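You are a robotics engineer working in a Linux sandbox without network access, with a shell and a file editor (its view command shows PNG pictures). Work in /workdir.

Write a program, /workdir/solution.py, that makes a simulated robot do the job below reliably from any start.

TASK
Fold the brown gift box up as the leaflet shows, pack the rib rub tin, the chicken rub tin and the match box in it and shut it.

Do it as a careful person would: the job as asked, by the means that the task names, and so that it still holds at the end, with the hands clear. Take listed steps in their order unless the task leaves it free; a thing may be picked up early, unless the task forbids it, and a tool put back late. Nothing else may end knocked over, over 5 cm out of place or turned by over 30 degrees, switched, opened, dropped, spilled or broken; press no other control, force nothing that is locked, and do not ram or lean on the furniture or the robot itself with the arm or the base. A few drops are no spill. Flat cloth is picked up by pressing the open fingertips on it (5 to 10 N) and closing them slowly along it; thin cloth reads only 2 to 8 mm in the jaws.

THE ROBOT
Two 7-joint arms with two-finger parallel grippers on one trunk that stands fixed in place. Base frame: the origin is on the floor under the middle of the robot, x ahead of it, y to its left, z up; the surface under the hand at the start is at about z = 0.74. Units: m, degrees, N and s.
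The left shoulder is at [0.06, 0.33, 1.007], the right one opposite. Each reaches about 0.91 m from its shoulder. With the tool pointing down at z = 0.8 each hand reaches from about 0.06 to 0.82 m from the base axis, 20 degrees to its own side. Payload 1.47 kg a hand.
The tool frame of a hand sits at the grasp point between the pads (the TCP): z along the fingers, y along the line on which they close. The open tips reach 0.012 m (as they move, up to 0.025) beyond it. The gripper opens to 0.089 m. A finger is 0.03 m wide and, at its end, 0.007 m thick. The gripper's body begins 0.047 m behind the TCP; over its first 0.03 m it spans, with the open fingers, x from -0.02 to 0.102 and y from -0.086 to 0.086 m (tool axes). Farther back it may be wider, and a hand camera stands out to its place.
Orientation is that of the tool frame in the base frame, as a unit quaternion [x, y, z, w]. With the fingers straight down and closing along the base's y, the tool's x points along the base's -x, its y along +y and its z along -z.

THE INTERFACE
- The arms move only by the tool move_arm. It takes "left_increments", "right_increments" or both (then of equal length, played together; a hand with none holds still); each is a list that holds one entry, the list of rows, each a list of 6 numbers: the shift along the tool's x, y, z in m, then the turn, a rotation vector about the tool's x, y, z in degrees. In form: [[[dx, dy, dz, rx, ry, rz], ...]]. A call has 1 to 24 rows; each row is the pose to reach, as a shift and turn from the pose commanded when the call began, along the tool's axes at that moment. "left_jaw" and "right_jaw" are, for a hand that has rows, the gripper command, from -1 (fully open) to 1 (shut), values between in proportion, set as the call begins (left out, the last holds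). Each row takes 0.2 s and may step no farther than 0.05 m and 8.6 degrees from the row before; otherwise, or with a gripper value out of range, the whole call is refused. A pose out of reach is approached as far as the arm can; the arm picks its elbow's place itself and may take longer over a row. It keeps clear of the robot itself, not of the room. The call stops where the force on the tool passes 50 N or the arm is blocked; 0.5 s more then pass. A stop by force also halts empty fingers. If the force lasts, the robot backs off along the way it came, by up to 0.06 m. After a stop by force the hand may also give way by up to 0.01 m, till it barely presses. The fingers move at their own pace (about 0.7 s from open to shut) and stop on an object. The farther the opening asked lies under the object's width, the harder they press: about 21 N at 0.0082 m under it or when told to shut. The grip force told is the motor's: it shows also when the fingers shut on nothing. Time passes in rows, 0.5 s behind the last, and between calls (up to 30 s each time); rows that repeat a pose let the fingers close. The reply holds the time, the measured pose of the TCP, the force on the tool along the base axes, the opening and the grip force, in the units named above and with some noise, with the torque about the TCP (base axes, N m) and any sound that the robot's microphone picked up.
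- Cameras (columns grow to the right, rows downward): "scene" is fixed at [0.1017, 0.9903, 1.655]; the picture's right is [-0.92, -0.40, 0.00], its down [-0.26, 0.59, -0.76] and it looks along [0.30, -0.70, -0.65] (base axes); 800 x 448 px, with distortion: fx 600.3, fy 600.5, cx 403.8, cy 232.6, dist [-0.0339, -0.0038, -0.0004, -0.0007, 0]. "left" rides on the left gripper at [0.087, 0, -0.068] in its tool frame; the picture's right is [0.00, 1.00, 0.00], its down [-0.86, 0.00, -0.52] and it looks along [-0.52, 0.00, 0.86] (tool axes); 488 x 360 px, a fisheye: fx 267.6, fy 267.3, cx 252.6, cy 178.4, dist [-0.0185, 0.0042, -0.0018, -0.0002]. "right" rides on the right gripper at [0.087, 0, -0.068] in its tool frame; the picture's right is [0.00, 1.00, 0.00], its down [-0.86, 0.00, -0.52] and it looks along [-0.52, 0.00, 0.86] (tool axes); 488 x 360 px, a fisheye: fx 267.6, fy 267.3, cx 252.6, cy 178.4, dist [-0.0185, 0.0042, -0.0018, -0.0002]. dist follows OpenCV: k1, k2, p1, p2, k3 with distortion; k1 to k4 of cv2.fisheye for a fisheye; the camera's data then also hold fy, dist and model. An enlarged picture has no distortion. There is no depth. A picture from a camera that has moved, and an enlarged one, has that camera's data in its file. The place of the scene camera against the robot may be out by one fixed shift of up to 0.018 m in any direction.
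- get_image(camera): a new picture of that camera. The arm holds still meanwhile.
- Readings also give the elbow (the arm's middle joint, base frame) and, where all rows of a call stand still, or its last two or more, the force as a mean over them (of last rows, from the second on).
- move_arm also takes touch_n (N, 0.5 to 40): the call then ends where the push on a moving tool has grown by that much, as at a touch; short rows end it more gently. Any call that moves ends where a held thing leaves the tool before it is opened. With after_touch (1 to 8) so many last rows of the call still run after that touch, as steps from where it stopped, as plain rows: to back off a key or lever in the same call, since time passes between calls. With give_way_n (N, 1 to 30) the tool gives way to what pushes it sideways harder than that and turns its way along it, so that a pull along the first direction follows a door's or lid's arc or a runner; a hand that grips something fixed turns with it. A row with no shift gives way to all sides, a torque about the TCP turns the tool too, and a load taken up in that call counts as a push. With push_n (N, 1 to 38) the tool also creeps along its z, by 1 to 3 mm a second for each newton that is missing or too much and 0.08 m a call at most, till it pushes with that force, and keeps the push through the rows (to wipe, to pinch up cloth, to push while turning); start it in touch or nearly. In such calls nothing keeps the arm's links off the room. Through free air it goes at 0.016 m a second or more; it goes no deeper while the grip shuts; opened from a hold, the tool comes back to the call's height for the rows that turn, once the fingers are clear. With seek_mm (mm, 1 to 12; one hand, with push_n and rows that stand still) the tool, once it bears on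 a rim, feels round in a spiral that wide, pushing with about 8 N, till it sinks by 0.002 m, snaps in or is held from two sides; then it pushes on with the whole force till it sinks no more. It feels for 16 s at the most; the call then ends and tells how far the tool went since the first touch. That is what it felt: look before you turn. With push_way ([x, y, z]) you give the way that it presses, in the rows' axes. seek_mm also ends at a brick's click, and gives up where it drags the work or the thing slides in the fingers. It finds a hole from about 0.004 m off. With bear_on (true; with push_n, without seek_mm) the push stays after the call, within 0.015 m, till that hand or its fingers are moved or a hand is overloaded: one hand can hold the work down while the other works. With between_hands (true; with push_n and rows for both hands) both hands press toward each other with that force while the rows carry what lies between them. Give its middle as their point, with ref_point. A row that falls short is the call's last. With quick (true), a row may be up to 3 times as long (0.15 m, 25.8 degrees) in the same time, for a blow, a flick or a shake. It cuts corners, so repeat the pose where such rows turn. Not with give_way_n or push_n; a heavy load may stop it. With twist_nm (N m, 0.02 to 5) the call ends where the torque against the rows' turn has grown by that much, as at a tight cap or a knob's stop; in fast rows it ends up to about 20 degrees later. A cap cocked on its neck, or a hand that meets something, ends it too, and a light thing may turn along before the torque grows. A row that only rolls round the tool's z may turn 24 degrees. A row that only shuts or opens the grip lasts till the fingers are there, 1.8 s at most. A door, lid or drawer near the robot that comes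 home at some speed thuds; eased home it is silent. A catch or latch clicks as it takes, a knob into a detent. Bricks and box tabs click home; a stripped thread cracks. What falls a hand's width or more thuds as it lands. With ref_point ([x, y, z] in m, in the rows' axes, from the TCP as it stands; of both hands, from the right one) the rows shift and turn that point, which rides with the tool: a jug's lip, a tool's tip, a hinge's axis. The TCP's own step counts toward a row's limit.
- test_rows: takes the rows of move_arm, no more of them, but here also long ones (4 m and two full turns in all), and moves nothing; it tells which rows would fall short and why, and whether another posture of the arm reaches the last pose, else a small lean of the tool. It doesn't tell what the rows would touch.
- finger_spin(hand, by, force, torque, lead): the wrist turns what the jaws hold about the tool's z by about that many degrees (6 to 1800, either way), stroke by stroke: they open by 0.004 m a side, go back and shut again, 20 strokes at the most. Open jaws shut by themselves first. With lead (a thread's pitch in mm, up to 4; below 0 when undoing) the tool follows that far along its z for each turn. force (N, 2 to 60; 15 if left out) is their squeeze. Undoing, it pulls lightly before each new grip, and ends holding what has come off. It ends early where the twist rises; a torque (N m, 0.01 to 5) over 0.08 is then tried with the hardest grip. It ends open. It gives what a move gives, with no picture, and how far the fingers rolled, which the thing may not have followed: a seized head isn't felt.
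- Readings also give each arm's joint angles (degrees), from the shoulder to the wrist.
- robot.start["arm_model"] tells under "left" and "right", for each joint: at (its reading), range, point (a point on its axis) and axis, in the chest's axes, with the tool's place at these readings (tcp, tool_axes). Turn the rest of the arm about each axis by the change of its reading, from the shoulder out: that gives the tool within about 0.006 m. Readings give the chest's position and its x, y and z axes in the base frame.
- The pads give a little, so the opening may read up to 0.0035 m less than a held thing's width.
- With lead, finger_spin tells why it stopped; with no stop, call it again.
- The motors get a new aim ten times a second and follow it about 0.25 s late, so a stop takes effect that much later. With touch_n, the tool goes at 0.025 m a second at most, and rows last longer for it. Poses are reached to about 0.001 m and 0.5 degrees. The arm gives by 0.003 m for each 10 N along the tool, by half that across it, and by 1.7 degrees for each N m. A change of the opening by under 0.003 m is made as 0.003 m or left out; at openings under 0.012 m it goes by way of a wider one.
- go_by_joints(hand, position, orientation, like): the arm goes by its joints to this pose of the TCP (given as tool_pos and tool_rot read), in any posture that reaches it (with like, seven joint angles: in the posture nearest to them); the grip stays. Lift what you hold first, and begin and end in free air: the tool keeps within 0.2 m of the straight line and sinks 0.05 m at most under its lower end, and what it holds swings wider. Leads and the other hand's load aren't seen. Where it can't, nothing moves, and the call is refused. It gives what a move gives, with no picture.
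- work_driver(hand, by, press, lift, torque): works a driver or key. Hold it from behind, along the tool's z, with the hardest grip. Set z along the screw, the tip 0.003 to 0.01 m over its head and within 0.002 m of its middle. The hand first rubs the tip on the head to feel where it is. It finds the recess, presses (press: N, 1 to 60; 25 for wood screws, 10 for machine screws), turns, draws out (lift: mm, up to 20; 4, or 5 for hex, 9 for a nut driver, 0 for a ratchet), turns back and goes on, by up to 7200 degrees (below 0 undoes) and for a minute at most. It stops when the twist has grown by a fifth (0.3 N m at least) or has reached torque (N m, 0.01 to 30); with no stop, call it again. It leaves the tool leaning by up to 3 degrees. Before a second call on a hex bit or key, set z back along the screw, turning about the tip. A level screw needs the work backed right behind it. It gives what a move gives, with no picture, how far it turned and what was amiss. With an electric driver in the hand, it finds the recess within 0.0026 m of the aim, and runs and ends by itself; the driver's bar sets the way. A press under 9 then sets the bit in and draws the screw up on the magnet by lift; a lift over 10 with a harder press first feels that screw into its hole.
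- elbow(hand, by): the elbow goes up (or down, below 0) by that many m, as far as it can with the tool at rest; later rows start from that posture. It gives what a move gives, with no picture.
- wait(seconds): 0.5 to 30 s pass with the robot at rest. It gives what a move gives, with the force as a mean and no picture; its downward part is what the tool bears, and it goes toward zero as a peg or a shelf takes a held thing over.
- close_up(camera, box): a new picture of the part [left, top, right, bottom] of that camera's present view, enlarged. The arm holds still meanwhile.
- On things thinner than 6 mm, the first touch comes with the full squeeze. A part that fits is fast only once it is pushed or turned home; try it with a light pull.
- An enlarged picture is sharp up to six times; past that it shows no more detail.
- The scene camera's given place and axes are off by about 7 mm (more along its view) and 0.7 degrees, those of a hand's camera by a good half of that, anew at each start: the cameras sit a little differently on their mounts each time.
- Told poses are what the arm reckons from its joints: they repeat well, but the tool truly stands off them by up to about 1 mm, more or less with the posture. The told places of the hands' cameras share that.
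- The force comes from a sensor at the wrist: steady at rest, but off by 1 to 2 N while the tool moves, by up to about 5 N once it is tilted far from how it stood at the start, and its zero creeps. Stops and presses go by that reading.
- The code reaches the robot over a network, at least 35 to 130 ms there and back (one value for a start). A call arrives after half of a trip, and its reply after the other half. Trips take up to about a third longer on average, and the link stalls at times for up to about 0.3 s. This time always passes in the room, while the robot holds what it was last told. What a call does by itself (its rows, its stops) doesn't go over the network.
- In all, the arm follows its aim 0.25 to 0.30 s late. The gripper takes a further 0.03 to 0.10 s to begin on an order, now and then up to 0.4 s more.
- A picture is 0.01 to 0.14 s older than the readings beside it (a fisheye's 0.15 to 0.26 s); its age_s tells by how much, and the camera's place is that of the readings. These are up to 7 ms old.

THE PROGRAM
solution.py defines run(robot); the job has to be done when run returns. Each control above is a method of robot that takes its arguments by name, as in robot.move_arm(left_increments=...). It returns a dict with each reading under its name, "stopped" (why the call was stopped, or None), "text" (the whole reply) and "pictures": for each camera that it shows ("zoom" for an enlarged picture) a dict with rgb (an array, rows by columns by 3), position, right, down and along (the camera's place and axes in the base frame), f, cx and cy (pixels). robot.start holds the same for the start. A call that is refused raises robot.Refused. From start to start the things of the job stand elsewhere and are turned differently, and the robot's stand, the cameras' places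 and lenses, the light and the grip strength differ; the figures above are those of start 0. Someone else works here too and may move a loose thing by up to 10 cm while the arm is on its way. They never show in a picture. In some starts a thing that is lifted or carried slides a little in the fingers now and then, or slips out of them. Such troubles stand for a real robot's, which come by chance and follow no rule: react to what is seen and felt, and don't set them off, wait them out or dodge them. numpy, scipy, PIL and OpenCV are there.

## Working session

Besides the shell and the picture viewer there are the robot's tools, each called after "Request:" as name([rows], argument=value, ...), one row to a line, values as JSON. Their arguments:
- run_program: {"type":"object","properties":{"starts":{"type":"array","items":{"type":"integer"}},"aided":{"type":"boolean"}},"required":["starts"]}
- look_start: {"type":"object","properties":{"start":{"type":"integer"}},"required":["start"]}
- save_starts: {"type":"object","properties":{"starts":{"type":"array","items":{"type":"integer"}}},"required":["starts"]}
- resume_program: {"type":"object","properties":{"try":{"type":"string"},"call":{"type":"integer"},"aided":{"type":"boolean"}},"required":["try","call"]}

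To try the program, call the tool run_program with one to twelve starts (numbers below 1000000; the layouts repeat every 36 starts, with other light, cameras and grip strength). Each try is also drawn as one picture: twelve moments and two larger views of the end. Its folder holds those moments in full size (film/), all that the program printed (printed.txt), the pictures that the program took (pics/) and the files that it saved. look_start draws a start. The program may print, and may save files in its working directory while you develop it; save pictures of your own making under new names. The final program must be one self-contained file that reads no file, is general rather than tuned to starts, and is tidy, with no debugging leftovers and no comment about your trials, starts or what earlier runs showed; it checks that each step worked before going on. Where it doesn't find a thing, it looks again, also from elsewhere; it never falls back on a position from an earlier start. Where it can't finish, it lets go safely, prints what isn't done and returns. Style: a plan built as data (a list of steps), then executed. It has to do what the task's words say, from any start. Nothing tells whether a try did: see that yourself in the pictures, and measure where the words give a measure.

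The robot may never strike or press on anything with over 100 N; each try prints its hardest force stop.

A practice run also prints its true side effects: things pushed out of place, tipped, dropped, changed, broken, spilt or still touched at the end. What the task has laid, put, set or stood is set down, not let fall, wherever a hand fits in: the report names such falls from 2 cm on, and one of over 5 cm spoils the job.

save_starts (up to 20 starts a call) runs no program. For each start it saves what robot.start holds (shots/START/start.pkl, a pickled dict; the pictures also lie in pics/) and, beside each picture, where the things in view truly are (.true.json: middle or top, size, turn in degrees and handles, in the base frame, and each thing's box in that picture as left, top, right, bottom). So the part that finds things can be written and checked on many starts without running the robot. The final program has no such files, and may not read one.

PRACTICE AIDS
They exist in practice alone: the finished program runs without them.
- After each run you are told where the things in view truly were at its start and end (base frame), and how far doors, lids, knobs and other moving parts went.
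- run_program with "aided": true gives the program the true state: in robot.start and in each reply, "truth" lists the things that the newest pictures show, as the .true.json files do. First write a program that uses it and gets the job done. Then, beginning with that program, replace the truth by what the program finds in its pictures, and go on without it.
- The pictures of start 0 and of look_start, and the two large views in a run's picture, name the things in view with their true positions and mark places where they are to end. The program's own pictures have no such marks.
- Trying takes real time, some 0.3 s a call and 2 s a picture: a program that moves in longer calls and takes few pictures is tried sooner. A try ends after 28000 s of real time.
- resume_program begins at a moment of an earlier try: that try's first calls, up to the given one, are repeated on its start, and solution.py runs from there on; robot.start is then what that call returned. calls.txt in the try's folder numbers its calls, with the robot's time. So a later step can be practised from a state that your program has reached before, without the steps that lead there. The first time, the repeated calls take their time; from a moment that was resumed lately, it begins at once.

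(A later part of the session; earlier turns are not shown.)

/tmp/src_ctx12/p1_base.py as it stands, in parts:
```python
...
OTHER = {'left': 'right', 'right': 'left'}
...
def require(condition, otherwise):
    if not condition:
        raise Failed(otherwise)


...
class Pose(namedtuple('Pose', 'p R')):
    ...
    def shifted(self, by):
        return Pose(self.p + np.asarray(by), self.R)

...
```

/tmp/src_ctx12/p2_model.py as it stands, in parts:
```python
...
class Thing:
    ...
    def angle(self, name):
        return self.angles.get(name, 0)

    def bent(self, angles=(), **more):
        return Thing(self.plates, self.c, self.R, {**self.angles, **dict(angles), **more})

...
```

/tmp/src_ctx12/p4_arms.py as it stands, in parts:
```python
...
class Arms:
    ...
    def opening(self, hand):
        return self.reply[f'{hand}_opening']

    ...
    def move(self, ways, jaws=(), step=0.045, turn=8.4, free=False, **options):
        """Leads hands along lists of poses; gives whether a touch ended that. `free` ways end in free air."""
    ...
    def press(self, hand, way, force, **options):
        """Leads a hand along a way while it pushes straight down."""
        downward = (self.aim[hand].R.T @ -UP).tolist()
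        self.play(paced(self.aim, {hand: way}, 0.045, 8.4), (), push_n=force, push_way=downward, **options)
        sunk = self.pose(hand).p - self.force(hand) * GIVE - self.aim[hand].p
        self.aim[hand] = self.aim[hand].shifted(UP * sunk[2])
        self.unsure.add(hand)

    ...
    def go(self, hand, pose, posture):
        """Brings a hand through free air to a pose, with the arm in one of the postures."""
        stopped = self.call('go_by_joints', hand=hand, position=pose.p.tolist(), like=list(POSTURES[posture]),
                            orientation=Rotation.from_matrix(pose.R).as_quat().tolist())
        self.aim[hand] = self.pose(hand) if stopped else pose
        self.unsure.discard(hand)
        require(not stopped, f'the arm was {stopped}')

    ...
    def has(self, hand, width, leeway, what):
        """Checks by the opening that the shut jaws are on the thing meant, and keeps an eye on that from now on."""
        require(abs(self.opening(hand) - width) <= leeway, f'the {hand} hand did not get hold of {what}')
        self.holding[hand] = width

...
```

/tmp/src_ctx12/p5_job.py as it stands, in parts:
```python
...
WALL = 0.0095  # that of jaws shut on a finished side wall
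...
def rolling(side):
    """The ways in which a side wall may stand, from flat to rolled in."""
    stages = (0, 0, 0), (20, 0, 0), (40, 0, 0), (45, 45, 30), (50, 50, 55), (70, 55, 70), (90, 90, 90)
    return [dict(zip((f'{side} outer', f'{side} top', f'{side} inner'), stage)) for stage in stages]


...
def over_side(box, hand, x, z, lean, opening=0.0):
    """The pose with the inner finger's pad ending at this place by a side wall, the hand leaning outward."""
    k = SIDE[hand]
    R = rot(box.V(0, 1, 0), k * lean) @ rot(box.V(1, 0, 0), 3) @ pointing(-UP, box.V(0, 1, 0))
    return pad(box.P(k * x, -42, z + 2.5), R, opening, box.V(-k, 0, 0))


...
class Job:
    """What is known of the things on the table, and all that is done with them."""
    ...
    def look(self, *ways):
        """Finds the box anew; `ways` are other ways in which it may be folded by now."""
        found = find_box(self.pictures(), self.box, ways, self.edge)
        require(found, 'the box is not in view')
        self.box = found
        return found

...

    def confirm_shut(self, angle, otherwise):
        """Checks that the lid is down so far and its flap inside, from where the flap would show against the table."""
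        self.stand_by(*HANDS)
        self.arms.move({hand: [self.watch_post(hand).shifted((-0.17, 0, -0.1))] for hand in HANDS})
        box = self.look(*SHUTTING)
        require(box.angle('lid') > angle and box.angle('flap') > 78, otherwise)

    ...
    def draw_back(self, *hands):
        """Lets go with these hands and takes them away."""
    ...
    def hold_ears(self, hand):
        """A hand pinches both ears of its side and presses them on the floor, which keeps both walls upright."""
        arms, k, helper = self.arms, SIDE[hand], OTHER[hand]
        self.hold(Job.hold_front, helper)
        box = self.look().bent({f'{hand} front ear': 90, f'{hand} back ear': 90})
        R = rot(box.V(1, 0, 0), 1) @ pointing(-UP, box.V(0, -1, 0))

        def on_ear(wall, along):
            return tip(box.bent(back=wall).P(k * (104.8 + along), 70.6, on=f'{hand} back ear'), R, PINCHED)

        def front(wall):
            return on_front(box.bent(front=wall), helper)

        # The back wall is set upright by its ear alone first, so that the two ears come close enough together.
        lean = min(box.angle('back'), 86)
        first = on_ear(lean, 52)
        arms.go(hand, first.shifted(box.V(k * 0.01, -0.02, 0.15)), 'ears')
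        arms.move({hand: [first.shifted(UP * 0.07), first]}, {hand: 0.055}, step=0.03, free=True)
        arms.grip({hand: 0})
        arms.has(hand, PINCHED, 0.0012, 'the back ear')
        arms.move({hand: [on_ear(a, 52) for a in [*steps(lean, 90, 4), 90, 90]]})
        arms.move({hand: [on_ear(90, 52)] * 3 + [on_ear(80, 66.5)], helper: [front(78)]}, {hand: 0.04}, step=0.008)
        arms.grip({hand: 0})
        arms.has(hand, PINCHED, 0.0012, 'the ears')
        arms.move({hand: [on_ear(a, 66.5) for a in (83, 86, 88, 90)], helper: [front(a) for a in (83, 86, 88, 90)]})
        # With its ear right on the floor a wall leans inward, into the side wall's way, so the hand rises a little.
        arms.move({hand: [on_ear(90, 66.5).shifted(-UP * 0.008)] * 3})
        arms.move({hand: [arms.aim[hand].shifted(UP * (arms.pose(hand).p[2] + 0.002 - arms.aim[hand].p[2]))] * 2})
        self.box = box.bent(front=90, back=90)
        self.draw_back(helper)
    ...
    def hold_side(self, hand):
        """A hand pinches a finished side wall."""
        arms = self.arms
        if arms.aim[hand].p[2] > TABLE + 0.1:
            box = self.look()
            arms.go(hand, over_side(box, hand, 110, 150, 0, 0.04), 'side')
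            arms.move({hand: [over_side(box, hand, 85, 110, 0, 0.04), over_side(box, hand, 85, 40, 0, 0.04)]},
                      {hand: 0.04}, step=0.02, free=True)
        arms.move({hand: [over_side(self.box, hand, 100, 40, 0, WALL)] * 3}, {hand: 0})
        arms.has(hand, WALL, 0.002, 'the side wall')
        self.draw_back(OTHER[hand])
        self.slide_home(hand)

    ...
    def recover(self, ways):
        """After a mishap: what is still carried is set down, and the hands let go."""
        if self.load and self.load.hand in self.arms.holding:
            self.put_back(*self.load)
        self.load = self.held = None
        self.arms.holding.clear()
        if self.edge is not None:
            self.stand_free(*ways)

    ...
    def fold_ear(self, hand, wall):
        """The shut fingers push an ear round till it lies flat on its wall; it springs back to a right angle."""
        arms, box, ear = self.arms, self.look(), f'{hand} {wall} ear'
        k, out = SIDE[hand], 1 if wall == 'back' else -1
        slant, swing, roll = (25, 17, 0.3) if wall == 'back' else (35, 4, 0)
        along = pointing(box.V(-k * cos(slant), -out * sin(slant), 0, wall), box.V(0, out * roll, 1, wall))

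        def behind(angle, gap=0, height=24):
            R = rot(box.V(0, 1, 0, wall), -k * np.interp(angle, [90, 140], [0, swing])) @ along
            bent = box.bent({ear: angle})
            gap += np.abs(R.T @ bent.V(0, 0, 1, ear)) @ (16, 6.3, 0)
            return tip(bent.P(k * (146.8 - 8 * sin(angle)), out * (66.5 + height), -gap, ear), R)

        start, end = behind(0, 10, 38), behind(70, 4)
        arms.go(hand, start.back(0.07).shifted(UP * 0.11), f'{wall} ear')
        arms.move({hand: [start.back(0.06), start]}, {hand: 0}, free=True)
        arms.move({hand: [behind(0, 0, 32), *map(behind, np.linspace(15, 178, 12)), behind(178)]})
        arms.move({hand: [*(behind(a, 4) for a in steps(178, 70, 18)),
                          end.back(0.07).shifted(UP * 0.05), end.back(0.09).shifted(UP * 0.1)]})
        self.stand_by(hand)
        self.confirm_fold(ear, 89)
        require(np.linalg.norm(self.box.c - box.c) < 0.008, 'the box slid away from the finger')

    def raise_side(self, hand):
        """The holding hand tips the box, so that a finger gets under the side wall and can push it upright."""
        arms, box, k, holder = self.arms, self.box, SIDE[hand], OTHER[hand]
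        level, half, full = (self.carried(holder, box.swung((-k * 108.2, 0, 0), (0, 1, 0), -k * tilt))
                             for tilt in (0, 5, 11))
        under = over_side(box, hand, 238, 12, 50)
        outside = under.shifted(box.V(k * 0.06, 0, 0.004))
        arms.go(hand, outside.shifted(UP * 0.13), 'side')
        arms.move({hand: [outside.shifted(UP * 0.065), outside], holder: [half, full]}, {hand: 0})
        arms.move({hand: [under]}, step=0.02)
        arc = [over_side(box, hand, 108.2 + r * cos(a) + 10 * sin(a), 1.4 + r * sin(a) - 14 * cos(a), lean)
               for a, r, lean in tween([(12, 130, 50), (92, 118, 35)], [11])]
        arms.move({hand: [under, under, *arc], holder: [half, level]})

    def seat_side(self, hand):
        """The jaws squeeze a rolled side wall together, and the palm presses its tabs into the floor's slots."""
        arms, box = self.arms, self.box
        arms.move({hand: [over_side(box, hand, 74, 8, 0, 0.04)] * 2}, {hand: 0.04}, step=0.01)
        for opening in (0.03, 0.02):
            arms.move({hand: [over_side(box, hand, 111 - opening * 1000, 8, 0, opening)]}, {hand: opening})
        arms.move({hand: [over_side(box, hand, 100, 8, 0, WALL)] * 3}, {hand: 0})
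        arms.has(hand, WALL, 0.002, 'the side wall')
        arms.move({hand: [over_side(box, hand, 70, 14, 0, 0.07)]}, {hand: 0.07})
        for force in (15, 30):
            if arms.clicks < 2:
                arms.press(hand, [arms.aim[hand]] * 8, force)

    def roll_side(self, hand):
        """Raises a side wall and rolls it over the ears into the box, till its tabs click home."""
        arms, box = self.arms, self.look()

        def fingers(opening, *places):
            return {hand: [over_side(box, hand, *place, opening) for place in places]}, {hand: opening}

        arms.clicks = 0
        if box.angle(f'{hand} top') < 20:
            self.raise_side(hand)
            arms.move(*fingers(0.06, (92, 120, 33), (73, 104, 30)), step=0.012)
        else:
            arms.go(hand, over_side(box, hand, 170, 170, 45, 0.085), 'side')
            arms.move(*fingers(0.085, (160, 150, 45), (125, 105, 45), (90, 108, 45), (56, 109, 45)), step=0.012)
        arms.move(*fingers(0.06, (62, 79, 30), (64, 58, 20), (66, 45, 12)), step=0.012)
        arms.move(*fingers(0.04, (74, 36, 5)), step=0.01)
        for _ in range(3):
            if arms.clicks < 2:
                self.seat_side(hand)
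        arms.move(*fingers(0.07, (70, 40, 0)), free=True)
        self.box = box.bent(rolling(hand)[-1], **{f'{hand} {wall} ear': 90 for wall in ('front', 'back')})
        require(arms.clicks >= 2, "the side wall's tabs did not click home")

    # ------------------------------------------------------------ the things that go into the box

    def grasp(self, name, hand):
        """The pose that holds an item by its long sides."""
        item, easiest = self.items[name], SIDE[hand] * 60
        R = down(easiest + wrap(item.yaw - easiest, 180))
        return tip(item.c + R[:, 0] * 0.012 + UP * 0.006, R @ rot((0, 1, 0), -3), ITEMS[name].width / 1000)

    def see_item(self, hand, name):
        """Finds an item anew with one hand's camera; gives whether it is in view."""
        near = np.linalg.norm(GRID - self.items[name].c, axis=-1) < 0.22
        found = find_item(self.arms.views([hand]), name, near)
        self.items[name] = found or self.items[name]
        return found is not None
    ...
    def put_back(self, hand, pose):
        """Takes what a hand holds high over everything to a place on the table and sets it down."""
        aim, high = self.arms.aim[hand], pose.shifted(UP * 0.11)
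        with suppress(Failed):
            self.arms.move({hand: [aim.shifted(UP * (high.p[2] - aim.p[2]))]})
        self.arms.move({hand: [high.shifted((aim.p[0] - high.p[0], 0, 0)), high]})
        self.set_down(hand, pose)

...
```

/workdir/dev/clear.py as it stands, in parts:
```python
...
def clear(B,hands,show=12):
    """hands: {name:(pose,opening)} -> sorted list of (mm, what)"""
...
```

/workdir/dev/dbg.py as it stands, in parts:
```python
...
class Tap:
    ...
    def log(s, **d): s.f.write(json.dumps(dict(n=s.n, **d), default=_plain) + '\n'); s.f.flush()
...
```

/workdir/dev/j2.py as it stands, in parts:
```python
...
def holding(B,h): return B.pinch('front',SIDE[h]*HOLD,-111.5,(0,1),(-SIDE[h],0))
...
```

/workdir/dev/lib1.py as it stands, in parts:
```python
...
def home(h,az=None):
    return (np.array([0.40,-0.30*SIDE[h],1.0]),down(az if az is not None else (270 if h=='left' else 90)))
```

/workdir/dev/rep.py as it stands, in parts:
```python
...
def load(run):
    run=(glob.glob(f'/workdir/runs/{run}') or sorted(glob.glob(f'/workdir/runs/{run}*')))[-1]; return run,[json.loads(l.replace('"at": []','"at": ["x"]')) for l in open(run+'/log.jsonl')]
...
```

```bash
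cd /workdir && python3 - <<'E'
p='src/p5_job.py'; s=open(p).read()
def rep(a,b):
    global s
    assert s.count(a)==1,(s.count(a),a)
    s=s.replace(a,b)
rep("[on_ear(80, 66.5)], helper","[on_ear(80, 67.5)], helper")
rep("""    stages = (0, 0, 0), (20, 0, 0), (40, 0, 0), (45, 45, 30), (50, 50, 55), (70, 55, 70), (90, 90, 90)
""","""    stages = ((0, 0, 0), (20, 0, 0), (45, 3, 3), (47, 20, 8), (49, 53, 18), (50, 15, 60), (50, 50, 55),
              (70, 55, 70), (90, 90, 90))
""")
rep("""        for force in (15, 30):
            if arms.clicks < 2:
                arms.press(hand, [arms.aim[hand]] * 8, force)
""","""        arms.press(hand, [arms.aim[hand]] * 8, 15)
        if arms.clicks < 2:
            arms.press(hand, [arms.aim[hand]] * 8, 30)
""")
rep("""        if box.angle(f'{hand} top') < 20:
""","""        if box.angle(f'{hand} top') + box.angle(f'{hand} inner') < 45:
""")
rep("""            arms.go(hand, over_side(box, hand, 170, 170, 45, 0.085), 'side')
            arms.move(*fingers(0.085, (160, 150, 45), (125, 105, 45), (90, 108, 45), (56, 109, 45)), step=0.012)
""","""            arms.go(hand, over_side(box, hand, 190, 180, 57, 0.06), 'side')
            arms.move(*fingers(0.06, (190, 133, 57), (114, 84, 57), (84, 90, 45)), step=0.012)
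""")
open(p,'w').write(s)
E
python3 - <<'E'
import json
L=[json.loads(l) for l in open('/workdir/runs/062_start158/log.jsonl')]
print([ (e['n'],e['at']) for e in L if e['kind']=='call' and 156<=e['n']<=168])
E
grep -n "" runs/062_start158/calls.txt | sed -n 156,160p | cut -c1-150; python3 dev/rep.py 062_start158 8 9 -v | cut -c1-210 | grep -vE "stand_by|take_hold:91[23]" | sed -n 75,100p
```

```text
[(156, ['seat_side:1172', 'roll_side:1198']), (157, ['seat_side:1173', 'roll_side:1198']), (158, ['draw_back:887', 'stand_free:975', 'recover:995']), (159, ['draw_back:887', 'stand_free:975', 'recover:995']), (160, ['draw_back:890', 'stand_free:975', 'recover:995']), (161, ['draw_back:887', 'stand_free:975', 'recover:995']), (162, ['draw_back:890', 'stand_free:975', 'recover:995']), (163, ['stand_by:814', 'draw_back:891', 'stand_free:975', 'recover:995']), (164, ['stand_by:814', 'draw_back:891', 'stand_free:975', 'recover:995']), (165, ['pictures:844', 'search_box:857', 'stand_free:976', 'recover:995']), (166, ['pictures:844', 'search_box:857', 'stand_free:976', 'recover:995']), (167, ['pictures:844', 'search_box:857', 'stand_free:976', 'recover:995']), (168, ['take_hold:912', 'hold_front:920', 'hold:985', 'hold_ears:930', 'hold:985'])]
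156:156 269.5 s move_arm
157:157 270.7 s move_arm
158:158 276.7 s move_arm
159:159 277.7 s move_arm
160:160 279.6 s move_arm
  #228 401s roll_side:1195 l e=[0, 0, 0] 0.3 F=[0, 1, 0] o=40.3  | [483, 5, 742] -88.0 liw=108 low=87
  #229 402s seat_side:1170 l e=[0, 0, 0] 0.1 F=[-1, 0, 3] o=39.9  | [483, 5, 742] -88.0 liw=114 lwt=41
  #230 403s seat_side:1172 l e=[0, 0, 0] 0.9 F=[0, -1, 1] o=32.5  | [483, 5, 742] -88.0 liw=129 low=90 lwt=30
  #231 405s seat_side:1172 l e=[-1, 0, -1] 1.6 F=[0, -3, 0] o=29.0  | [482, 8, 743] -88.0 rbe=88 liw=134
  #232 406s seat_side:1173 l e=[0, 0, -1] 1.2 F=[1, -1, 0] o=17.5  | [483, 6, 743] -88.0 liw=128 lwt=44
  #233 407s draw_back:887 l e=[0, 0, -1] 0.2 F=[0, 0, 0] o=45.1 r e=[0, 0, -1] 0.4 F=[0, 0, 0] o=30.8  | [482, 11, 741] -89.0 liw=120 lwt=35 fw=84
  #234 409s draw_back:890 l e=[-1, 0, -1] 0.2 F=[0, 1, -1] o=46.5 r e=[0, 0, 0] 0.1 F=[0, 0, -1] o=30.8 q=[-30, -5, 40, 131, 4, 51, -174]  | [477, 167, 867] -89.0 liw=115 lwt=32 bw=84 rfe=71
  #239 look 0/244 x41 NONE | 
  #240 421s look_round:822 l e=[0, 0, 0] 0.2 F=[0, 1, 0] o=88.9 r e=[0, 0, -1] 0.2 F=[0, 0, 0] o=88.9  heard: thud | [392, 163, 804] -34.0 fw=71 liw=74 low=47 lwt=21 bw=73
  #241 427s look_round:825 l e=[0, 0, 0] 0.3 F=[0, 0, 0] o=88.9  | [392, 163, 804] -34.0 
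  #242 433s look_round:825 r e=[1, 0, 0] 0.2 F=[0, 0, 0] o=88.9  | [392, 163, 804] -34.0 
  #246 436s look_round:828 l e=[-1, 0, -1] 0.2 F=[0, 1, 0] o=88.9 r e=[1, 0, 0] 0.2 F=[0, 0, 0] o=88.9  | [392, 163, 804] -34.0 
  #250 438s look_round:828 l e=[0, 0, -1] 0.2 F=[0, 0, 0] o=88.9 r e=[0, 0, 0] 0.5 F=[1, 0, 0] o=88.9  | [392, 163, 804] -34.0 
  #254 441s look_round:828 l e=[0, 0, 0] 0.0 F=[0, 0, 0] o=88.9 r e=[0, 0, 0] 0.2 F=[0, 0, 0] o=88.9  | [392, 163, 804] -34.0 
  #257 look 67/991 x41 NONE | 
  #262 look 58/242 x41 NONE | 
  #263 455s look_round:822 l e=[0, 0, -1] 0.2 F=[1, 0, 0] o=88.9 r e=[0, 0, 0] 0.2 F=[0, 0, 0] o=88.9  | [392, 163, 804] -34.0 
  #264 461s look_round:825 l e=[0, 0, 0] 0.3 F=[0, 0, 0] o=88.9  | [392, 163, 804] -34.0 
  #265 467s look_round:825 r e=[0, 0, 0] 0.3 F=[1, 0, 0] o=88.9  | [392, 163, 804] -34.0 
  #269 469s look_round:828 l e=[0, 1, 0] 0.2 F=[0, 1, 0] o=88.9 r e=[0, 0, 0] 0.2 F=[0, 0, 0] o=88.9  | [392, 163, 804] -34.0 
  #273 472s look_round:828 l e=[0, 0, 0] 0.2 F=[0, 0, 0] o=88.9 r e=[0, 0, 0] 0.1 F=[0, 0, 0] o=88.9  | [392, 163, 804] -34.0 
  #277 475s look_round:828 l e=[0, 0, 0] 0.3 F=[0, 0, 0] o=88.9 r e=[1, 0, 0] 0.2 F=[0, 0, 0] o=88.9  | [392, 163, 804] -34.0 
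  #280 look 28/1116 x41 NONE | 
```

```bash
cd /workdir && python3 - <<'E'
p='src/p5_job.py'; s=open(p).read()
def rep(a,b):
    global s
    assert s.count(a)==1,(s.count(a),a)
    s=s.replace(a,b)
rep("""        arms.has(hand, WALL, 0.002, 'the side wall')
        arms.move({hand: [over_side(box, hand, 70, 14, 0, 0.07)]}, {hand: 0.07})
""","""        require(WALL - 0.002 < arms.opening(hand) < 0.025, 'the side wall did not go into the box')
        arms.move({hand: [over_side(box, hand, 70, 14, 0, 0.07)]}, {hand: 0.07})
""")
rep("""        \"\"\"After a mishap: what is still carried is set down, and the hands let go.\"\"\"
        if self.load and self.load.hand in self.arms.holding:
            self.put_back(*self.load)
        self.load = self.held = None
        self.arms.holding.clear()
""","""        \"\"\"After a mishap: what is still carried is set down and the hands let go, the one that holds the box last.\"\"\"
        if self.load and self.load.hand in self.arms.holding:
            self.put_back(*self.load)
        holders = self.held[1:] if self.held else ()
        self.load = self.held = None
        self.arms.holding.clear()
        self.draw_back(*(OTHER[hand] for hand in holders))
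""")
open(p,'w').write(s)
E
cat > /tmp/ex2.py <<'E'

_raise = Job.raise_side
_n = [0]
def raise_side(self, hand):
    _n[0] += 1
    if _n[0] == 1:
        a = self.arms; p = a.aim['right']
        a.move({'right': [p.shifted((0.009, 0, 0))] * 3}, {'right': 0.012}); a.move({'right': [p.shifted((0.014, 0, 0))] * 3}, {'right': 0}); a.move({'right': [p.shifted((0.014, 0, 0.002))] * 3})
    _raise(self, hand)
#Job.raise_side = raise_side
E
python3 dev/build.py from=062_start158:8 stop=9
```

```text
/workdir/runs/062_start158 call 131 roll the left side wall in
1577 lines
```

Request:
resume_program(try="062_start158", call=131, aided=true)

```text
start 158: the program ran to its end; ended at 805 s after 338 calls; force stops 0; side effects: none; picture: runs/063_start158/film.png
truly, at the start (base frame, m): brown gift box middle [0.463, 0.106, 0.741], turned -99.0 degrees; rib rub tin middle [0.361, -0.317, 0.748], turned 57.0 degrees; brown gift box inside top [0.467, 0.106, 0.743], turned -99.0 degrees; chicken rub tin middle [0.37, -0.195, 0.748], turned -33.0 degrees; match box middle [0.481, 0.466, 0.748], turned 59.0 degrees; brown gift box left front ear middle [0.385, 0.256, 0.741], turned to -0.0 degrees (shut 90.0, open 0.0); brown gift box right inner wall middle [0.428, -0.115, 0.741], turned to 0.0 degrees (shut 90.0, open 0.0); brown gift box left outer wall middle [0.487, 0.249, 0.741], turned to 0.0 degrees (shut 90.0, open 0.0); brown gift box front wall middle [0.362, 0.123, 0.741], turned to 0.0 degrees (shut 90.0, open 0.0); brown gift box right wall top middle [0.434, -0.076, 0.741], turned to 0.0 degrees (shut 90.0, open 0.0); brown gift box left wall top middle [0.493, 0.289, 0.741], turned to 0.0 degrees (shut 90.0, open 0.0); brown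 gift box right outer wall middle [0.44, -0.037, 0.741], turned to -0.0 degrees (shut 90.0, open 0.0); brown gift box left inner wall middle [0.499, 0.328, 0.741], turned to 0.0 degrees (shut 90.0, open 0.0); brown gift box right back ear middle [0.542, -0.043, 0.741], turned to 0.0 degrees (shut 90.0, open 0.0); brown gift box left back ear middle [0.585, 0.223, 0.741], turned to 0.0 degrees (shut 90.0, open 0.0); brown gift box right front ear middle [0.342, -0.011, 0.741], turned to -0.0 degrees (shut 90.0, open 0.0)
truly, at the end (base frame, m): brown gift box middle [0.492, 0.007, 0.741], turned -89.0 degrees; rib rub tin middle [0.361, -0.317, 0.748], turned 57.0 degrees; brown gift box inside top [0.496, 0.007, 0.743], turned -89.0 degrees; chicken rub tin middle [0.413, -0.436, 0.748], turned -33.0 degrees; match box middle [0.481, 0.466, 0.748], turned 59.0 degrees; brown gift box left lid wing middle [0.585, 0.133, 0.877], turned to 0.4 degrees (shut 90.0, open 0.0); brown gift box right lid wing middle [0.587, -0.116, 0.877], turned to 0.7 degrees (shut 90.0, open 0.0); brown gift box tuck flap middle [0.606, 0.009, 0.972], turned to -0.0 degrees (shut 90.0, open 0.0); brown gift box left inner wall middle [0.49, 0.128, 0.815], turned to 69.5 degrees (shut 90.0, open 0.0); brown gift box left wall top middle [0.49, 0.163, 0.801], turned to 43.0 degrees (shut 90.0, open 0.0); brown gift box left front ear middle [0.443, 0.112, 0.784], turned to 88.3 degrees (shut 90.0, open 0.0); brown gift box lid middle [0.586, 0.008, 0.877], turned to -0.4 degrees (shut 90.0, open 0.0); brown gift box left outer wall middle [0.49, 0.139, 0.769], turned to 49.6 degrees (shut 90.0, open 0.0); brown gift box left back ear middle [0.535, 0.116, 0.782], turned to 83.3 degrees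 (shut 90.0, open 0.0); brown gift box right front ear middle [0.445, -0.098, 0.784], turned to 89.7 degrees (shut 90.0, open 0.0); brown gift box right inner wall middle [0.494, -0.217, 0.742], turned to 0.6 degrees (shut 90.0, open 0.0)
truly, parts that move: brown gift box left front ear turns from 90 (shut) to 0 (open) degrees: -0 at the start, -1 to 172 on the way, 88.3 at the end; brown gift box right inner wall turns from 90 (shut) to 0 (open) degrees: 0 at the start, 0 to 2.4 on the way, 0.6 at the end; brown gift box left outer wall turns from 90 (shut) to 0 (open) degrees: 0 at the start, -0.8 to 90.5 on the way, 49.6 at the end; brown gift box front wall turns from 90 (shut) to 0 (open) degrees: 0 at the start, 0 to 91.4 on the way, 73.2 at the end; brown gift box right wall top turns from 90 (shut) to 0 (open) degrees: 0 at the start, 0 to 2.7 on the way, 0.6 at the end; brown gift box left wall top turns from 90 (shut) to 0 (open) degrees: 0 at the start, -0.5 to 94.7 on the way, 43 at the end; brown gift box right outer wall turns from 90 (shut) to 0 (open) degrees: -0 at the start, -0.9 to 10.1 on the way, 0.1 at the end; brown gift box left inner wall turns from 90 (shut) to 0 (open) degrees: 0 at the start, 0 to 133.8 on the way, 69.5 at the end
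Could not roll the left side wall in: the side wall's tabs did not click home.
Could not roll the left side wall in: the side wall did not go into the box.
Could not roll the left side wall in: the side wall's tabs did not click home.
Could not roll the left side wall in: the side wall's tabs did not click home.
Could not roll the left side wall in: the side wall's tabs did not click home.
Could not roll the left side wall in: the side wall's tabs did not click home.
GAVE UP at 8
```

```bash
cd /workdir && python3 dev/rep.py 063_start158 8 9 -v | cut -c1-190 | grep -vE "stand_by|take_hold:91[23]|hold_ears:94" | sed -n 4,62p
```

```text
  #140 239s hold_ears:950 r e=[0, -1, 0] 0.3 F=[0, 0, 0] o=3.2  | [494, 1, 742] -89.0 
  #141 241s hold_ears:952 l e=[0, 0, 0] 0.2 F=[0, 0, 1] o=2.8 r e=[0, 0, 1] 0.2 F=[1, 0, 2] o=3.2  | [494, 0, 742] -90.0 rbe=90 fw=89 bw=87
  #142 242s hold_ears:954 r e=[0, 1, 6] 0.3 F=[-3, -1, 14] o=3.2 q=[-9, 28, 37, 123, -29, 36, -133]  | [493, 1, 742] -89.0 
  #143 243s hold_ears:955 r e=[0, 0, 0] 0.3 F=[0, 0, 0] o=2.8  | [493, 0, 742] -89.0 
  #144 244s draw_back:888 l e=[0, 0, 0] 0.2 F=[0, 0, 0] o=30.8  | [494, 0, 742] -89.0 
  #145 247s draw_back:891 l e=[0, 0, 0] 0.2 F=[0, 0, 0] o=30.8  | [494, 0, 742] -90.0 
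  #149 look 250/0 at [494, -1] -89 err [0, -1] 0.1  | 
  #150 256s raise_side:1163 l e=[0, -1, 0] 0.3 F=[2, 0, 0] o=30.8  | [494, 0, 742] -90.0 
  #151 258s raise_side:1164 l e=[0, 0, 0] 0.2 F=[2, 1, 0] o=0.0 r e=[-1, 0, 0] 0.4 F=[0, 0, 0] o=2.8  | [494, -1, 761] -90.0 row=10 fw=76
  #152 260s raise_side:1165 l e=[0, 0, 0] 0.3 F=[2, 1, 0] o=0.0  | [494, -1, 761] -90.0 
  #153 264s raise_side:1168 l e=[0, 0, 0] 0.3 F=[2, 2, 0] o=0.0 r e=[1, 0, 1] 0.2 F=[0, -2, 4] o=3.2  | [494, 0, 742] -89.0 row=1 liw=6 lwt=6 low=86
  #154 265s roll_side:1193 l e=[0, 1, 0] 0.3 F=[1, 2, 1] o=59.5  | [493, 0, 741] -89.0 rfe=92 lwt=38 liw=14 lfe=93 low=90 lbe=90
  #155 267s roll_side:1197 l e=[1, -1, 3] 0.5 F=[1, 0, 6] o=60.5  | [493, 0, 741] -89.0 liw=90
  #156 268s roll_side:1198 l e=[1, -4, 8] 1.2 F=[-2, -2, 13] o=41.6 q=[19, 10, 11, 136, 4, 28, 28]  | [493, 0, 741] -89.0 lfe=90 lwt=34 liw=100
  #157 269s seat_side:1173 l e=[2, -3, 29] 4.5 F=[1, 1, 0] o=43.7 q=[20, 11, 10, 135, 0, 29, 31] row 2 (left hand): the held thing left the tool; the comman | [492, 0, 742] -89.0 liw=104
  #158 272s seat_side:1173 l e=[6, -5, 16] 1.5 F=[-2, 1, 25] o=43.0 q=[23, 14, 8, 134, -6, 28, 37]  | [493, 0, 741] -89.0 liw=110
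  #159 273s seat_side:1175 l e=[6, -4, 12] 1.3 F=[1, 0, 16] o=37.4 q=[24, 14, 7, 134, -8, 28, 39]  | [493, 0, 742] -89.0 liw=113 lwt=39 fw=79
  #160 274s seat_side:1175 l e=[5, -4, 8] 1.3 F=[3, -2, 9] o=30.4 q=[24, 14, 7, 134, -8, 28, 39]  | [492, 1, 742] -89.0 liw=116 lwt=44
  #161 276s seat_side:1176 l e=[4, -1, 5] 1.4 F=[3, 0, 6] o=19.9 q=[24, 14, 7, 135, -8, 27, 38]  | [492, 2, 742] -89.0 rfe=89 lwt=52
  #162 278s seat_side:1178 l e=[0, 0, 0] 0.5 F=[0, 0, 0] o=70.3  | [494, 2, 742] -89.0 liw=106 lwt=45
  #163 280s seat_side:1179 l e=[1, -2, -1] 0.9 F=[-5, 0, 14] o=70.3  | [494, 1, 742] -90.0 liw=95 lwt=55
  #164 282s seat_side:1181 l e=[2, -4, 5] 1.1 F=[-9, 2, 30] o=70.3  | [494, 1, 742] -90.0 lfe=93 liw=89 lwt=60
  #165 284s seat_side:1173 l e=[1, 0, -1] 0.5 F=[1, 1, 3] o=39.9  | [494, 1, 742] -89.0 liw=100 lwt=56 fw=82
  #166 285s seat_side:1175 l e=[1, 1, -2] 0.4 F=[1, 2, 1] o=31.8  | [494, 1, 743] -89.0 lfe=90 liw=107
  #167 286s seat_side:1175 l e=[0, 0, -2] 0.7 F=[2, 0, 0] o=23.4  | [493, 2, 743] -89.0 liw=114
  #168 287s seat_side:1176 l e=[1, 0, -2] 1.8 F=[2, -3, 0] o=17.1  | [494, 3, 744] -89.0 liw=122 lwt=51
  #169 288s seat_side:1178 l e=[1, -1, -1] 0.6 F=[0, 0, 3] o=70.3  | [494, 1, 742] -90.0 liw=104 lwt=46
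  #170 291s seat_side:1179 l e=[2, -3, -2] 0.7 F=[-4, 0, 15] o=70.3  | [494, 1, 742] -90.0 liw=88 lwt=62
  #171 293s seat_side:1181 l e=[2, -5, 5] 1.0 F=[-8, 1, 31] o=70.3  | [494, 1, 742] -90.0 lfe=93 liw=79 lwt=69
  #172 294s seat_side:1173 l e=[1, 3, -2] 0.4 F=[0, 5, 4] o=40.9  | [494, -1, 742] -89.0 liw=94 lwt=66
  #173 295s seat_side:1175 l e=[0, 1, -2] 0.6 F=[0, 3, 3] o=30.4  | [493, -1, 742] -89.0 liw=100
  #174 297s seat_side:1175 l e=[0, 0, -3] 0.5 F=[1, -1, 0] o=23.1  | [493, 1, 743] -89.0 lfe=90 liw=109 lwt=60
  #175 298s seat_side:1176 l e=[1, 0, -3] 2.1 F=[1, -3, 0] o=19.2  | [493, 3, 744] -89.0 liw=115 lwt=57
  #176 299s seat_side:1178 l e=[2, -2, -1] 0.4 F=[1, -1, 3] o=69.6  | [494, 2, 743] -90.0 liw=98 lwt=53
  #177 301s seat_side:1179 l e=[2, -3, -3] 0.7 F=[-3, 0, 14] o=69.6  | [494, 1, 742] -90.0 liw=81 lwt=69
  #178 303s seat_side:1181 l e=[3, -5, 5] 1.0 F=[-9, 1, 31] o=69.6  | [494, 1, 742] -90.0 lfe=93 liw=76 lwt=72
  #179 304s roll_side:1202 l e=[0, -3, -5] 0.6 F=[2, -6, -6] o=70.0  | [493, 10, 753] -89.0 lfe=89 liw=99 lwt=43
  #180 306s draw_back:888 l e=[0, -2, 0] 0.2 F=[2, -4, -2] o=88.9  | [492, 8, 746] -89.0 liw=87 low=86
  #181 308s draw_back:891 l e=[1, 2, 2] 0.0 F=[0, 0, 0] o=88.9  | [494, 1, 742] -90.0 bw=90 lwt=36
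  #183 313s draw_back:888 r e=[0, 0, -1] 0.3 F=[0, 0, 0] o=30.8  | [494, 1, 741] -90.0 rbe=87 bw=78 fw=70 lbe=83
  #184 314s draw_back:891 r e=[-1, 0, 1] 0.2 F=[0, 0, 0] o=30.8  | [494, 1, 741] -90.0 
  #188 look 423/1 x10 at [494, 1] -90 err [0, 0] -0.2  | 
  #190 328s take_hold:914 l e=[0, -1, 0] 0.2 F=[1, 0, 0] o=44.8  | [494, 1, 741] -90.0 
  #191 329s take_hold:915 l e=[0, 0, 0] 0.1 F=[1, 0, 0] o=2.8  | [493, 1, 742] -90.0 
  #194 look 243/14 at [493, 1] -90 err [0, 0] -0.5  | 
  #200 345s hold_ears:950 r e=[-1, 0, 0] 0.1 F=[0, 0, 0] o=3.2  | [493, 1, 742] -90.0 rbe=90
  #201 346s hold_ears:952 l e=[-1, 0, 0] 0.5 F=[-1, 2, 2] o=2.8 r e=[1, 0, 1] 0.3 F=[2, -1, 1] o=3.2  | [494, 1, 742] -90.0 fw=88
  #202 348s hold_ears:954 r e=[1, 2, 6] 0.1 F=[-1, -2, 14] o=3.2 q=[-7, 27, 35, 124, -28, 36, -133]  | [492, 2, 741] -89.0 rfe=92 fw=91
  #203 349s hold_ears:955 r e=[0, 0, -1] 0.2 F=[1, -2, 0] o=3.2  | [492, 1, 742] -90.0 
  #204 350s draw_back:888 l e=[0, 0, 0] 0.3 F=[0, 0, 0] o=30.8  | [492, 2, 742] -90.0 
  #205 352s draw_back:891 l e=[0, 0, -1] 0.1 F=[0, 0, 0] o=30.8  | [492, 2, 742] -90.0 bw=87
  #209 look 213/1 at [492, -1] -90 err [0, -3] 0.1  | 
  #210 361s roll_side:1195 l e=[0, 0, 0] 0.1 F=[2, 0, 0] o=30.8  | [492, 2, 742] -90.0 
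  #211 365s roll_side:1196 l e=[1, -1, 0] 0.2 F=[2, 2, -1] o=59.8  | [492, 2, 744] -90.0 low=72 lbe=88
  #212 366s roll_side:1197 l e=[1, -4, 7] 0.9 F=[-2, 0, 11] o=61.6 q=[33, 9, -4, 139, 24, 26, 9]  | [492, 1, 742] -90.0 liw=101 lwt=22 low=81
  #213 367s roll_side:1198 l e=[0, -1, 0] 0.2 F=[0, 1, 0] o=40.9 row 1 (left hand): the held thing left the tool; the comman | [492, 2, 742] -90.0 liw=107 lwt=35 low=87
  #214 369s roll_side:1198 l e=[-1, 1, 0] 0.3 F=[1, -1, 0] o=40.9  | [492, 3, 742] -90.0 
  #215 370s seat_side:1173 l e=[-1, 1, 0] 0.3 F=[0, 0, 1] o=40.9  | [492, 2, 742] -90.0 liw=110 lwt=46
  #216 372s seat_side:1175 l e=[0, 0, -1] 0.6 F=[1, -1, 0] o=32.9  | [492, 3, 743] -90.0 liw=121 low=90 lwt=38
```

```bash
cd /workdir && python3 dev/rep.py 063_start158 8 9 -v | cut -c1-170 | grep -E "seat_side|roll_side" | sed -n 34,82p | sed 's/ e=\[[^]]*\] [0-9.]*//'
```

```text
  #217 373s seat_side:1175 l F=[1, -3, 0] o=28.3  | [492, 6, 743] -90.0 rfe=88 liw=133 lwt=29
  #218 374s seat_side:1176 l F=[2, -5, 0] o=28.3  | [492, 8, 743] -90.0 rbe=87
  #265 464s roll_side:1195 l F=[2, 1, 0] o=30.8  | [493, 4, 743] -90.0 
  #266 467s roll_side:1196 l F=[1, 2, -1] o=59.8  | [493, 3, 744] -90.0 low=70 lbe=88
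  #267 469s roll_side:1197 l F=[-4, -2, 15] o=63.3 q=[35, 8, -6, 138, 25, 26, 8]  | [493, 4, 742] -90.0 liw=107 lwt=14 low=80
  #268 470s roll_side:1198 l F=[-7, 4, 25] o=54.9 q=[39, 9, -9, 136, 12, 29, 20]  | [494, 2, 741] -90.0 lfe=95 liw=120 lwt=1 lbe=95
  #269 471s seat_side:1173 l F=[0, 0, 0] o=39.9 row 4 (left hand): the held thing left the tool; the comman | [493, 4, 743] -90.0 lfe=90 liw=116 low=89 lw
  #270 472s seat_side:1173 l F=[0, 0, 2] o=39.5  | [493, 4, 743] -90.0 
  #271 473s seat_side:1175 l F=[0, 2, 1] o=31.5  | [493, 4, 743] -90.0 liw=132 lwt=27
  #272 474s seat_side:1175 l F=[0, 0, 0] o=23.1  | [494, 5, 744] -90.0 liw=129 lwt=38
  #273 476s seat_side:1176 l F=[-1, 3, 0] o=9.1  | [494, 2, 744] -90.0 liw=122 lwt=57
  #274 478s seat_side:1178 l F=[1, -1, 0] o=70.3  | [493, 5, 743] -90.0 liw=109 lwt=41
  #275 480s seat_side:1179 l F=[-3, 1, 15] o=70.0  | [493, 5, 743] -90.0 liw=91 lwt=59
  #276 482s seat_side:1181 l F=[-7, -1, 29] o=70.0  | [493, 5, 743] -90.0 liw=57 lwt=92
  #277 483s seat_side:1173 l F=[1, 2, 3] o=39.9  | [493, 3, 742] -90.0 liw=81 lwt=78
  #278 484s seat_side:1175 l F=[0, 2, 1] o=30.4  | [492, 4, 743] -90.0 liw=89 lwt=74
  #279 485s seat_side:1175 l F=[1, 0, 0] o=23.1  | [493, 4, 743] -90.0 liw=99 lwt=70
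  #280 487s seat_side:1176 l F=[0, 2, 0] o=9.5  | [493, 3, 743] -90.0 liw=111
  #281 488s seat_side:1178 l F=[-1, 1, 4] o=70.3  | [492, 5, 743] -90.0 liw=90 lwt=67
  #282 490s seat_side:1179 l F=[-3, 0, 16] o=70.3  | [492, 5, 742] -90.0 liw=76 lwt=90
  #283 492s seat_side:1181 l F=[-8, 3, 29] o=70.3  | [493, 5, 742] -90.0 
  #284 494s seat_side:1173 l F=[0, 1, 1] o=40.3  | [492, 4, 742] -89.0 liw=86 lwt=72
  #285 495s seat_side:1175 l F=[0, 1, 0] o=30.1  | [492, 4, 742] -89.0 liw=95 lwt=69
  #286 496s seat_side:1175 l F=[1, 0, 0] o=22.7  | [492, 5, 743] -89.0 liw=111 lwt=58
  #287 498s seat_side:1176 l F=[1, 2, 0] o=9.1  | [492, 3, 742] -89.0 liw=122
  #288 499s seat_side:1178 l F=[0, 0, 1] o=69.6  | [492, 5, 742] -90.0 liw=92
  #289 501s seat_side:1179 l F=[-4, -1, 14] o=69.6  | [493, 5, 742] -90.0 liw=72 lwt=88
  #290 503s seat_side:1181 l F=[-9, 2, 31] o=69.6  | [493, 4, 742] -90.0 lwt=93
  #291 504s roll_side:1202 l F=[0, 0, 0] o=70.0  | [493, 6, 742] -90.0 liw=88 lwt=50 low=86
  #322 558s roll_side:1195 l F=[2, 1, 0] o=30.8  | [492, 5, 742] -89.0 
  #323 562s roll_side:1196 l F=[2, 2, 0] o=59.8  | [492, 5, 743] -89.0 low=69
  #324 563s roll_side:1197 l F=[-3, -3, 15] o=62.6 q=[32, 8, -3, 139, 24, 25, 8]  | [492, 5, 742] -89.0 liw=103 lwt=18 low=80
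  #325 565s roll_side:1198 l F=[-6, 5, 26] o=52.5 q=[36, 8, -6, 137, 11, 29, 21]  | [493, 4, 741] -90.0 lfe=93 liw=122 lwt=0 lbe=93
  #326 566s seat_side:1173 l F=[0, 0, 0] o=39.9 row 3 (left hand): the held thing left the tool; the comman | [492, 5, 742] -90.0 lfe=90 liw=109 low=89 l
  #327 567s seat_side:1173 l F=[0, 0, 0] o=39.9  | [492, 6, 742] -90.0 
  #328 568s seat_side:1175 l F=[1, -2, 0] o=32.5  | [492, 7, 743] -90.0 liw=122 lwt=38
  #329 569s seat_side:1175 l F=[2, -4, 0] o=28.3  | [492, 9, 743] -90.0 liw=133 lwt=30
  #330 571s seat_side:1176 l F=[0, 1, 0] o=9.5  | [492, 6, 743] -89.0 liw=124 lwt=55
  #331 572s seat_side:1178 l F=[1, 0, 0] o=70.0  | [492, 6, 742] -90.0 liw=104 lwt=48
  #332 574s seat_side:1179 l F=[-3, 0, 14] o=70.0  | [492, 6, 742] -90.0 liw=76 lwt=78
  #333 577s seat_side:1181 l F=[-9, 2, 30] o=70.0  | [492, 6, 742] -90.0 liw=72 lwt=92
  #334 578s seat_side:1173 l F=[0, 4, 1] o=39.9  | [492, 3, 742] -89.0 liw=86 lwt=75
  #335 579s seat_side:1175 l F=[0, 3, 1] o=30.4  | [491, 3, 742] -89.0 liw=92
  #336 580s seat_side:1175 l F=[1, 0, 0] o=18.5  | [491, 6, 742] -89.0 liw=99
  #337 581s seat_side:1176 l F=[1, 1, 0] o=9.1  | [491, 5, 742] -89.0 liw=111 lwt=69
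  #338 583s seat_side:1178 l F=[0, 1, 2] o=70.3  | [491, 5, 742] -89.0 liw=88 lwt=66
  #339 585s seat_side:1179 l F=[-5, 1, 14] o=70.3  | [491, 5, 742] -89.0 liw=77 lwt=87
  #340 587s seat_side:1181 l F=[-9, 5, 28] o=70.3  | [492, 5, 742] -90.0 
  #341 588s seat_side:1173 l F=[1, -1, 0] o=40.9  | [491, 7, 742] -89.0 liw=89 lwt=67
```

```bash
cd /workdir && python3 - <<'E'
p='src/p5_job.py'; s=open(p).read()
def rep(a,b):
    global s
    assert s.count(a)==1,(s.count(a),a)
    s=s.replace(a,b)
rep("""    def confirm_shut(self, angle, otherwise):""","""    def confirm_upright(self):
        box = self.look({'front': 73}, {'back': 76})
        require(min(box.angle('front'), box.angle('back')) > 83, 'the walls do not stand upright')

    def confirm_still(self, before):
        require(np.linalg.norm(self.box.c - before.c) < 0.008, 'the box has slid in the jaws')

    def confirm_shut(self, angle, otherwise):""")
rep("""        box = self.look()
        require(min(box.angle('front'), box.angle('back')) > 83, 'the walls did not come upright')
""","""        self.confirm_upright()
""")
rep("""        require(np.linalg.norm(self.box.c - box.c) < 0.008, 'the box slid away from the finger')
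""","""        self.confirm_still(box)
""")
rep("""        arms.move({hand: [under, under, *arc], holder: [half, level]})
""","""        arms.move({hand: [under, under, *arc], holder: [half, level]})
        self.box = box.bent({f'{hand} outer': 86, f'{hand} top': 6, f'{hand} inner': 6})
        self.confirm_upright()
        self.confirm_still(box)
""")
a=s.index("    def seat_side(self, hand):"); b=s.index("    # ------------------------------------------------------------ the things that go into the box")
s=s[:a]+'''    def roll_side(self, hand):
        """Raises a side wall and rolls it over the ears into the box, till its tabs click home."""
        arms, box = self.arms, self.look()

        def fingers(opening, *places):
            return {hand: [over_side(box, hand, *place, opening) for place in places]}, {hand: opening}

        def seat(play):
            """The jaws squeeze the wall together, open by some play, and the palm presses the tabs into the slots."""
            arms.move(*fingers(0.04, (74, 8, 0), (74, 8, 0)), step=0.01)
            arms.move(*fingers(0.03, (81, 8, 0)))
            arms.move(*fingers(0.02, (91, 8, 0)))
            arms.move({hand: [over_side(box, hand, 100, 8, 0, WALL)] * 3}, {hand: 0})
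            require(WALL - 0.002 < arms.opening(hand) < 0.035, 'the side wall did not go into the box')
            arms.move(*fingers(WALL + play, (100 - 500 * play, 14, 0)))
            arms.press(hand, [arms.aim[hand]] * 8, 15)
            if arms.clicks < 2:
                arms.press(hand, [arms.aim[hand]] * 8, 30)

        arms.clicks = 0
        if box.angle(f'{hand} top') + box.angle(f'{hand} inner') < 45:
            self.raise_side(hand)
            way = (92, 120, 33), (73, 104, 30), (62, 79, 30), (64, 58, 20)
        else:
            arms.go(hand, over_side(box, hand, 190, 180, 57, 0.06), 'side')
            way = (190, 133, 57), (114, 84, 57), (80, 92, 48), (62, 92, 38), (58, 79, 30), (56, 62, 22)
        arms.move(*fingers(0.06, *way, (66, 45, 12)), step=0.012)
        arms.move(*fingers(0.04, (74, 36, 5)), step=0.01)
        for play in (0.06, 0.004, 0.004):
            if arms.clicks < 2:
                seat(play)
        arms.move(*fingers(0.07, (70, 40, 0)), free=True)
        self.box = box.bent(rolling(hand)[-1], **{f'{hand} {wall} ear': 90 for wall in ('front', 'back')})
        require(arms.clicks >= 2, "the side wall's tabs did not click home")

'''+s[b:]
open(p,'w').write(s)
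E
cat > /tmp/ex2.py <<'E'

_up = Job.confirm_upright
_n = [0]
def confirm_upright(self):
    _n[0] += 1
    try: _up(self)
    except Failed as e:
        print('seen:', _n[0], e, self.box.angle('front'))
        if _n[0] != 2: raise
Job.confirm_upright = confirm_upright
E
python3 dev/build.py from=062_start158:8 stop=10 extra=/tmp/ex2.py
```

```text
/workdir/runs/062_start158 call 131 roll the left side wall in
1595 lines
```

Request:
resume_program(try="062_start158", call=131, aided=true)

```text
start 158: the program ran to its end; ended at 313 s after 57 calls; force stops 0; side effects: rub box left side is still touched; rub box left inner is still touched; picture: runs/064_start158/film.png
truly, at the start (base frame, m): brown gift box middle [0.463, 0.106, 0.741], turned -99.0 degrees; rib rub tin middle [0.361, -0.317, 0.748], turned 57.0 degrees; brown gift box inside top [0.467, 0.106, 0.743], turned -99.0 degrees; chicken rub tin middle [0.37, -0.195, 0.748], turned -33.0 degrees; match box middle [0.481, 0.466, 0.748], turned 59.0 degrees; brown gift box left front ear middle [0.385, 0.256, 0.741], turned to -0.0 degrees (shut 90.0, open 0.0); brown gift box right inner wall middle [0.428, -0.115, 0.741], turned to 0.0 degrees (shut 90.0, open 0.0); brown gift box left outer wall middle [0.487, 0.249, 0.741], turned to 0.0 degrees (shut 90.0, open 0.0); brown gift box front wall middle [0.362, 0.123, 0.741], turned to 0.0 degrees (shut 90.0, open 0.0); brown gift box right wall top middle [0.434, -0.076, 0.741], turned to 0.0 degrees (shut 90.0, open 0.0); brown gift box left wall top middle [0.493, 0.289, 0.741], turned to 0.0 degrees (shut 90.0, open 0.0); brown gift box right outer wall middle [0.44, -0.037, 0.741], turned to -0.0 degrees (shut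 90.0, open 0.0); brown gift box left inner wall middle [0.499, 0.328, 0.741], turned to 0.0 degrees (shut 90.0, open 0.0); brown gift box right back ear middle [0.542, -0.043, 0.741], turned to 0.0 degrees (shut 90.0, open 0.0); brown gift box left back ear middle [0.585, 0.223, 0.741], turned to 0.0 degrees (shut 90.0, open 0.0); brown gift box right front ear middle [0.342, -0.011, 0.741], turned to -0.0 degrees (shut 90.0, open 0.0)
truly, at the end (base frame, m): brown gift box middle [0.494, -0.002, 0.742], turned -89.0 degrees; rib rub tin middle [0.361, -0.317, 0.748], turned 57.0 degrees; brown gift box inside top [0.498, -0.001, 0.743], turned -89.0 degrees; chicken rub tin middle [0.413, -0.436, 0.748], turned -33.0 degrees; match box middle [0.481, 0.466, 0.748], turned 59.0 degrees; brown gift box right front ear middle [0.459, -0.107, 0.777], turned to 89.6 degrees (shut 90.0, open 0.0); brown gift box left front ear middle [0.456, 0.103, 0.777], turned to 89.6 degrees (shut 90.0, open 0.0); brown gift box left wall top middle [0.492, 0.104, 0.815], turned to 87.8 degrees (shut 90.0, open 0.0); brown gift box right wall top middle [0.495, -0.107, 0.815], turned to 88.1 degrees (shut 90.0, open 0.0); brown gift box right inner wall middle [0.495, -0.103, 0.779], turned to 91.3 degrees (shut 90.0, open 0.0); brown gift box right outer wall middle [0.495, -0.11, 0.778], turned to 89.6 degrees (shut 90.0, open 0.0); brown gift box left inner wall middle [0.492, 0.1, 0.779], turned to 92.5 degrees (shut 90.0, open 0.0); brown gift box left outer wall middle [0.492, 0.107, 0.778], turned to 89.7 degrees (shut 90.0, open 0.0); brown gift box right back ear middle [0.532, -0.106, 0.778], turned to 89.6 degrees (shut 90.0, open 0.0); brown gift box left back ear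 middle [0.529, 0.104, 0.778], turned to 89.6 degrees (shut 90.0, open 0.0); brown gift box front wall middle [0.427, -0.003, 0.778], turned to 89.8 degrees (shut 90.0, open 0.0)
truly, parts that move: brown gift box left front ear turns from 90 (shut) to 0 (open) degrees: -0 at the start, -0 to 90 on the way, 89.6 at the end; brown gift box right inner wall turns from 90 (shut) to 0 (open) degrees: 0 at the start, 0 to 108.8 on the way, 91.3 at the end; brown gift box left outer wall turns from 90 (shut) to 0 (open) degrees: 0 at the start, 0 to 90.3 on the way, 89.7 at the end; brown gift box front wall turns from 90 (shut) to 0 (open) degrees: 0 at the start, 0 to 91.1 on the way, 89.8 at the end; brown gift box right wall top turns from 90 (shut) to 0 (open) degrees: 0 at the start, 0 to 99.5 on the way, 88.1 at the end; brown gift box left wall top turns from 90 (shut) to 0 (open) degrees: 0 at the start, 0 to 99.6 on the way, 87.8 at the end; brown gift box right outer wall turns from 90 (shut) to 0 (open) degrees: -0 at the start, -0 to 90.3 on the way, 89.6 at the end; brown gift box left inner wall turns from 90 (shut) to 0 (open) degrees: 0 at the start, 0 to 109.3 on the way, 92.5 at the end
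end 312.5
```

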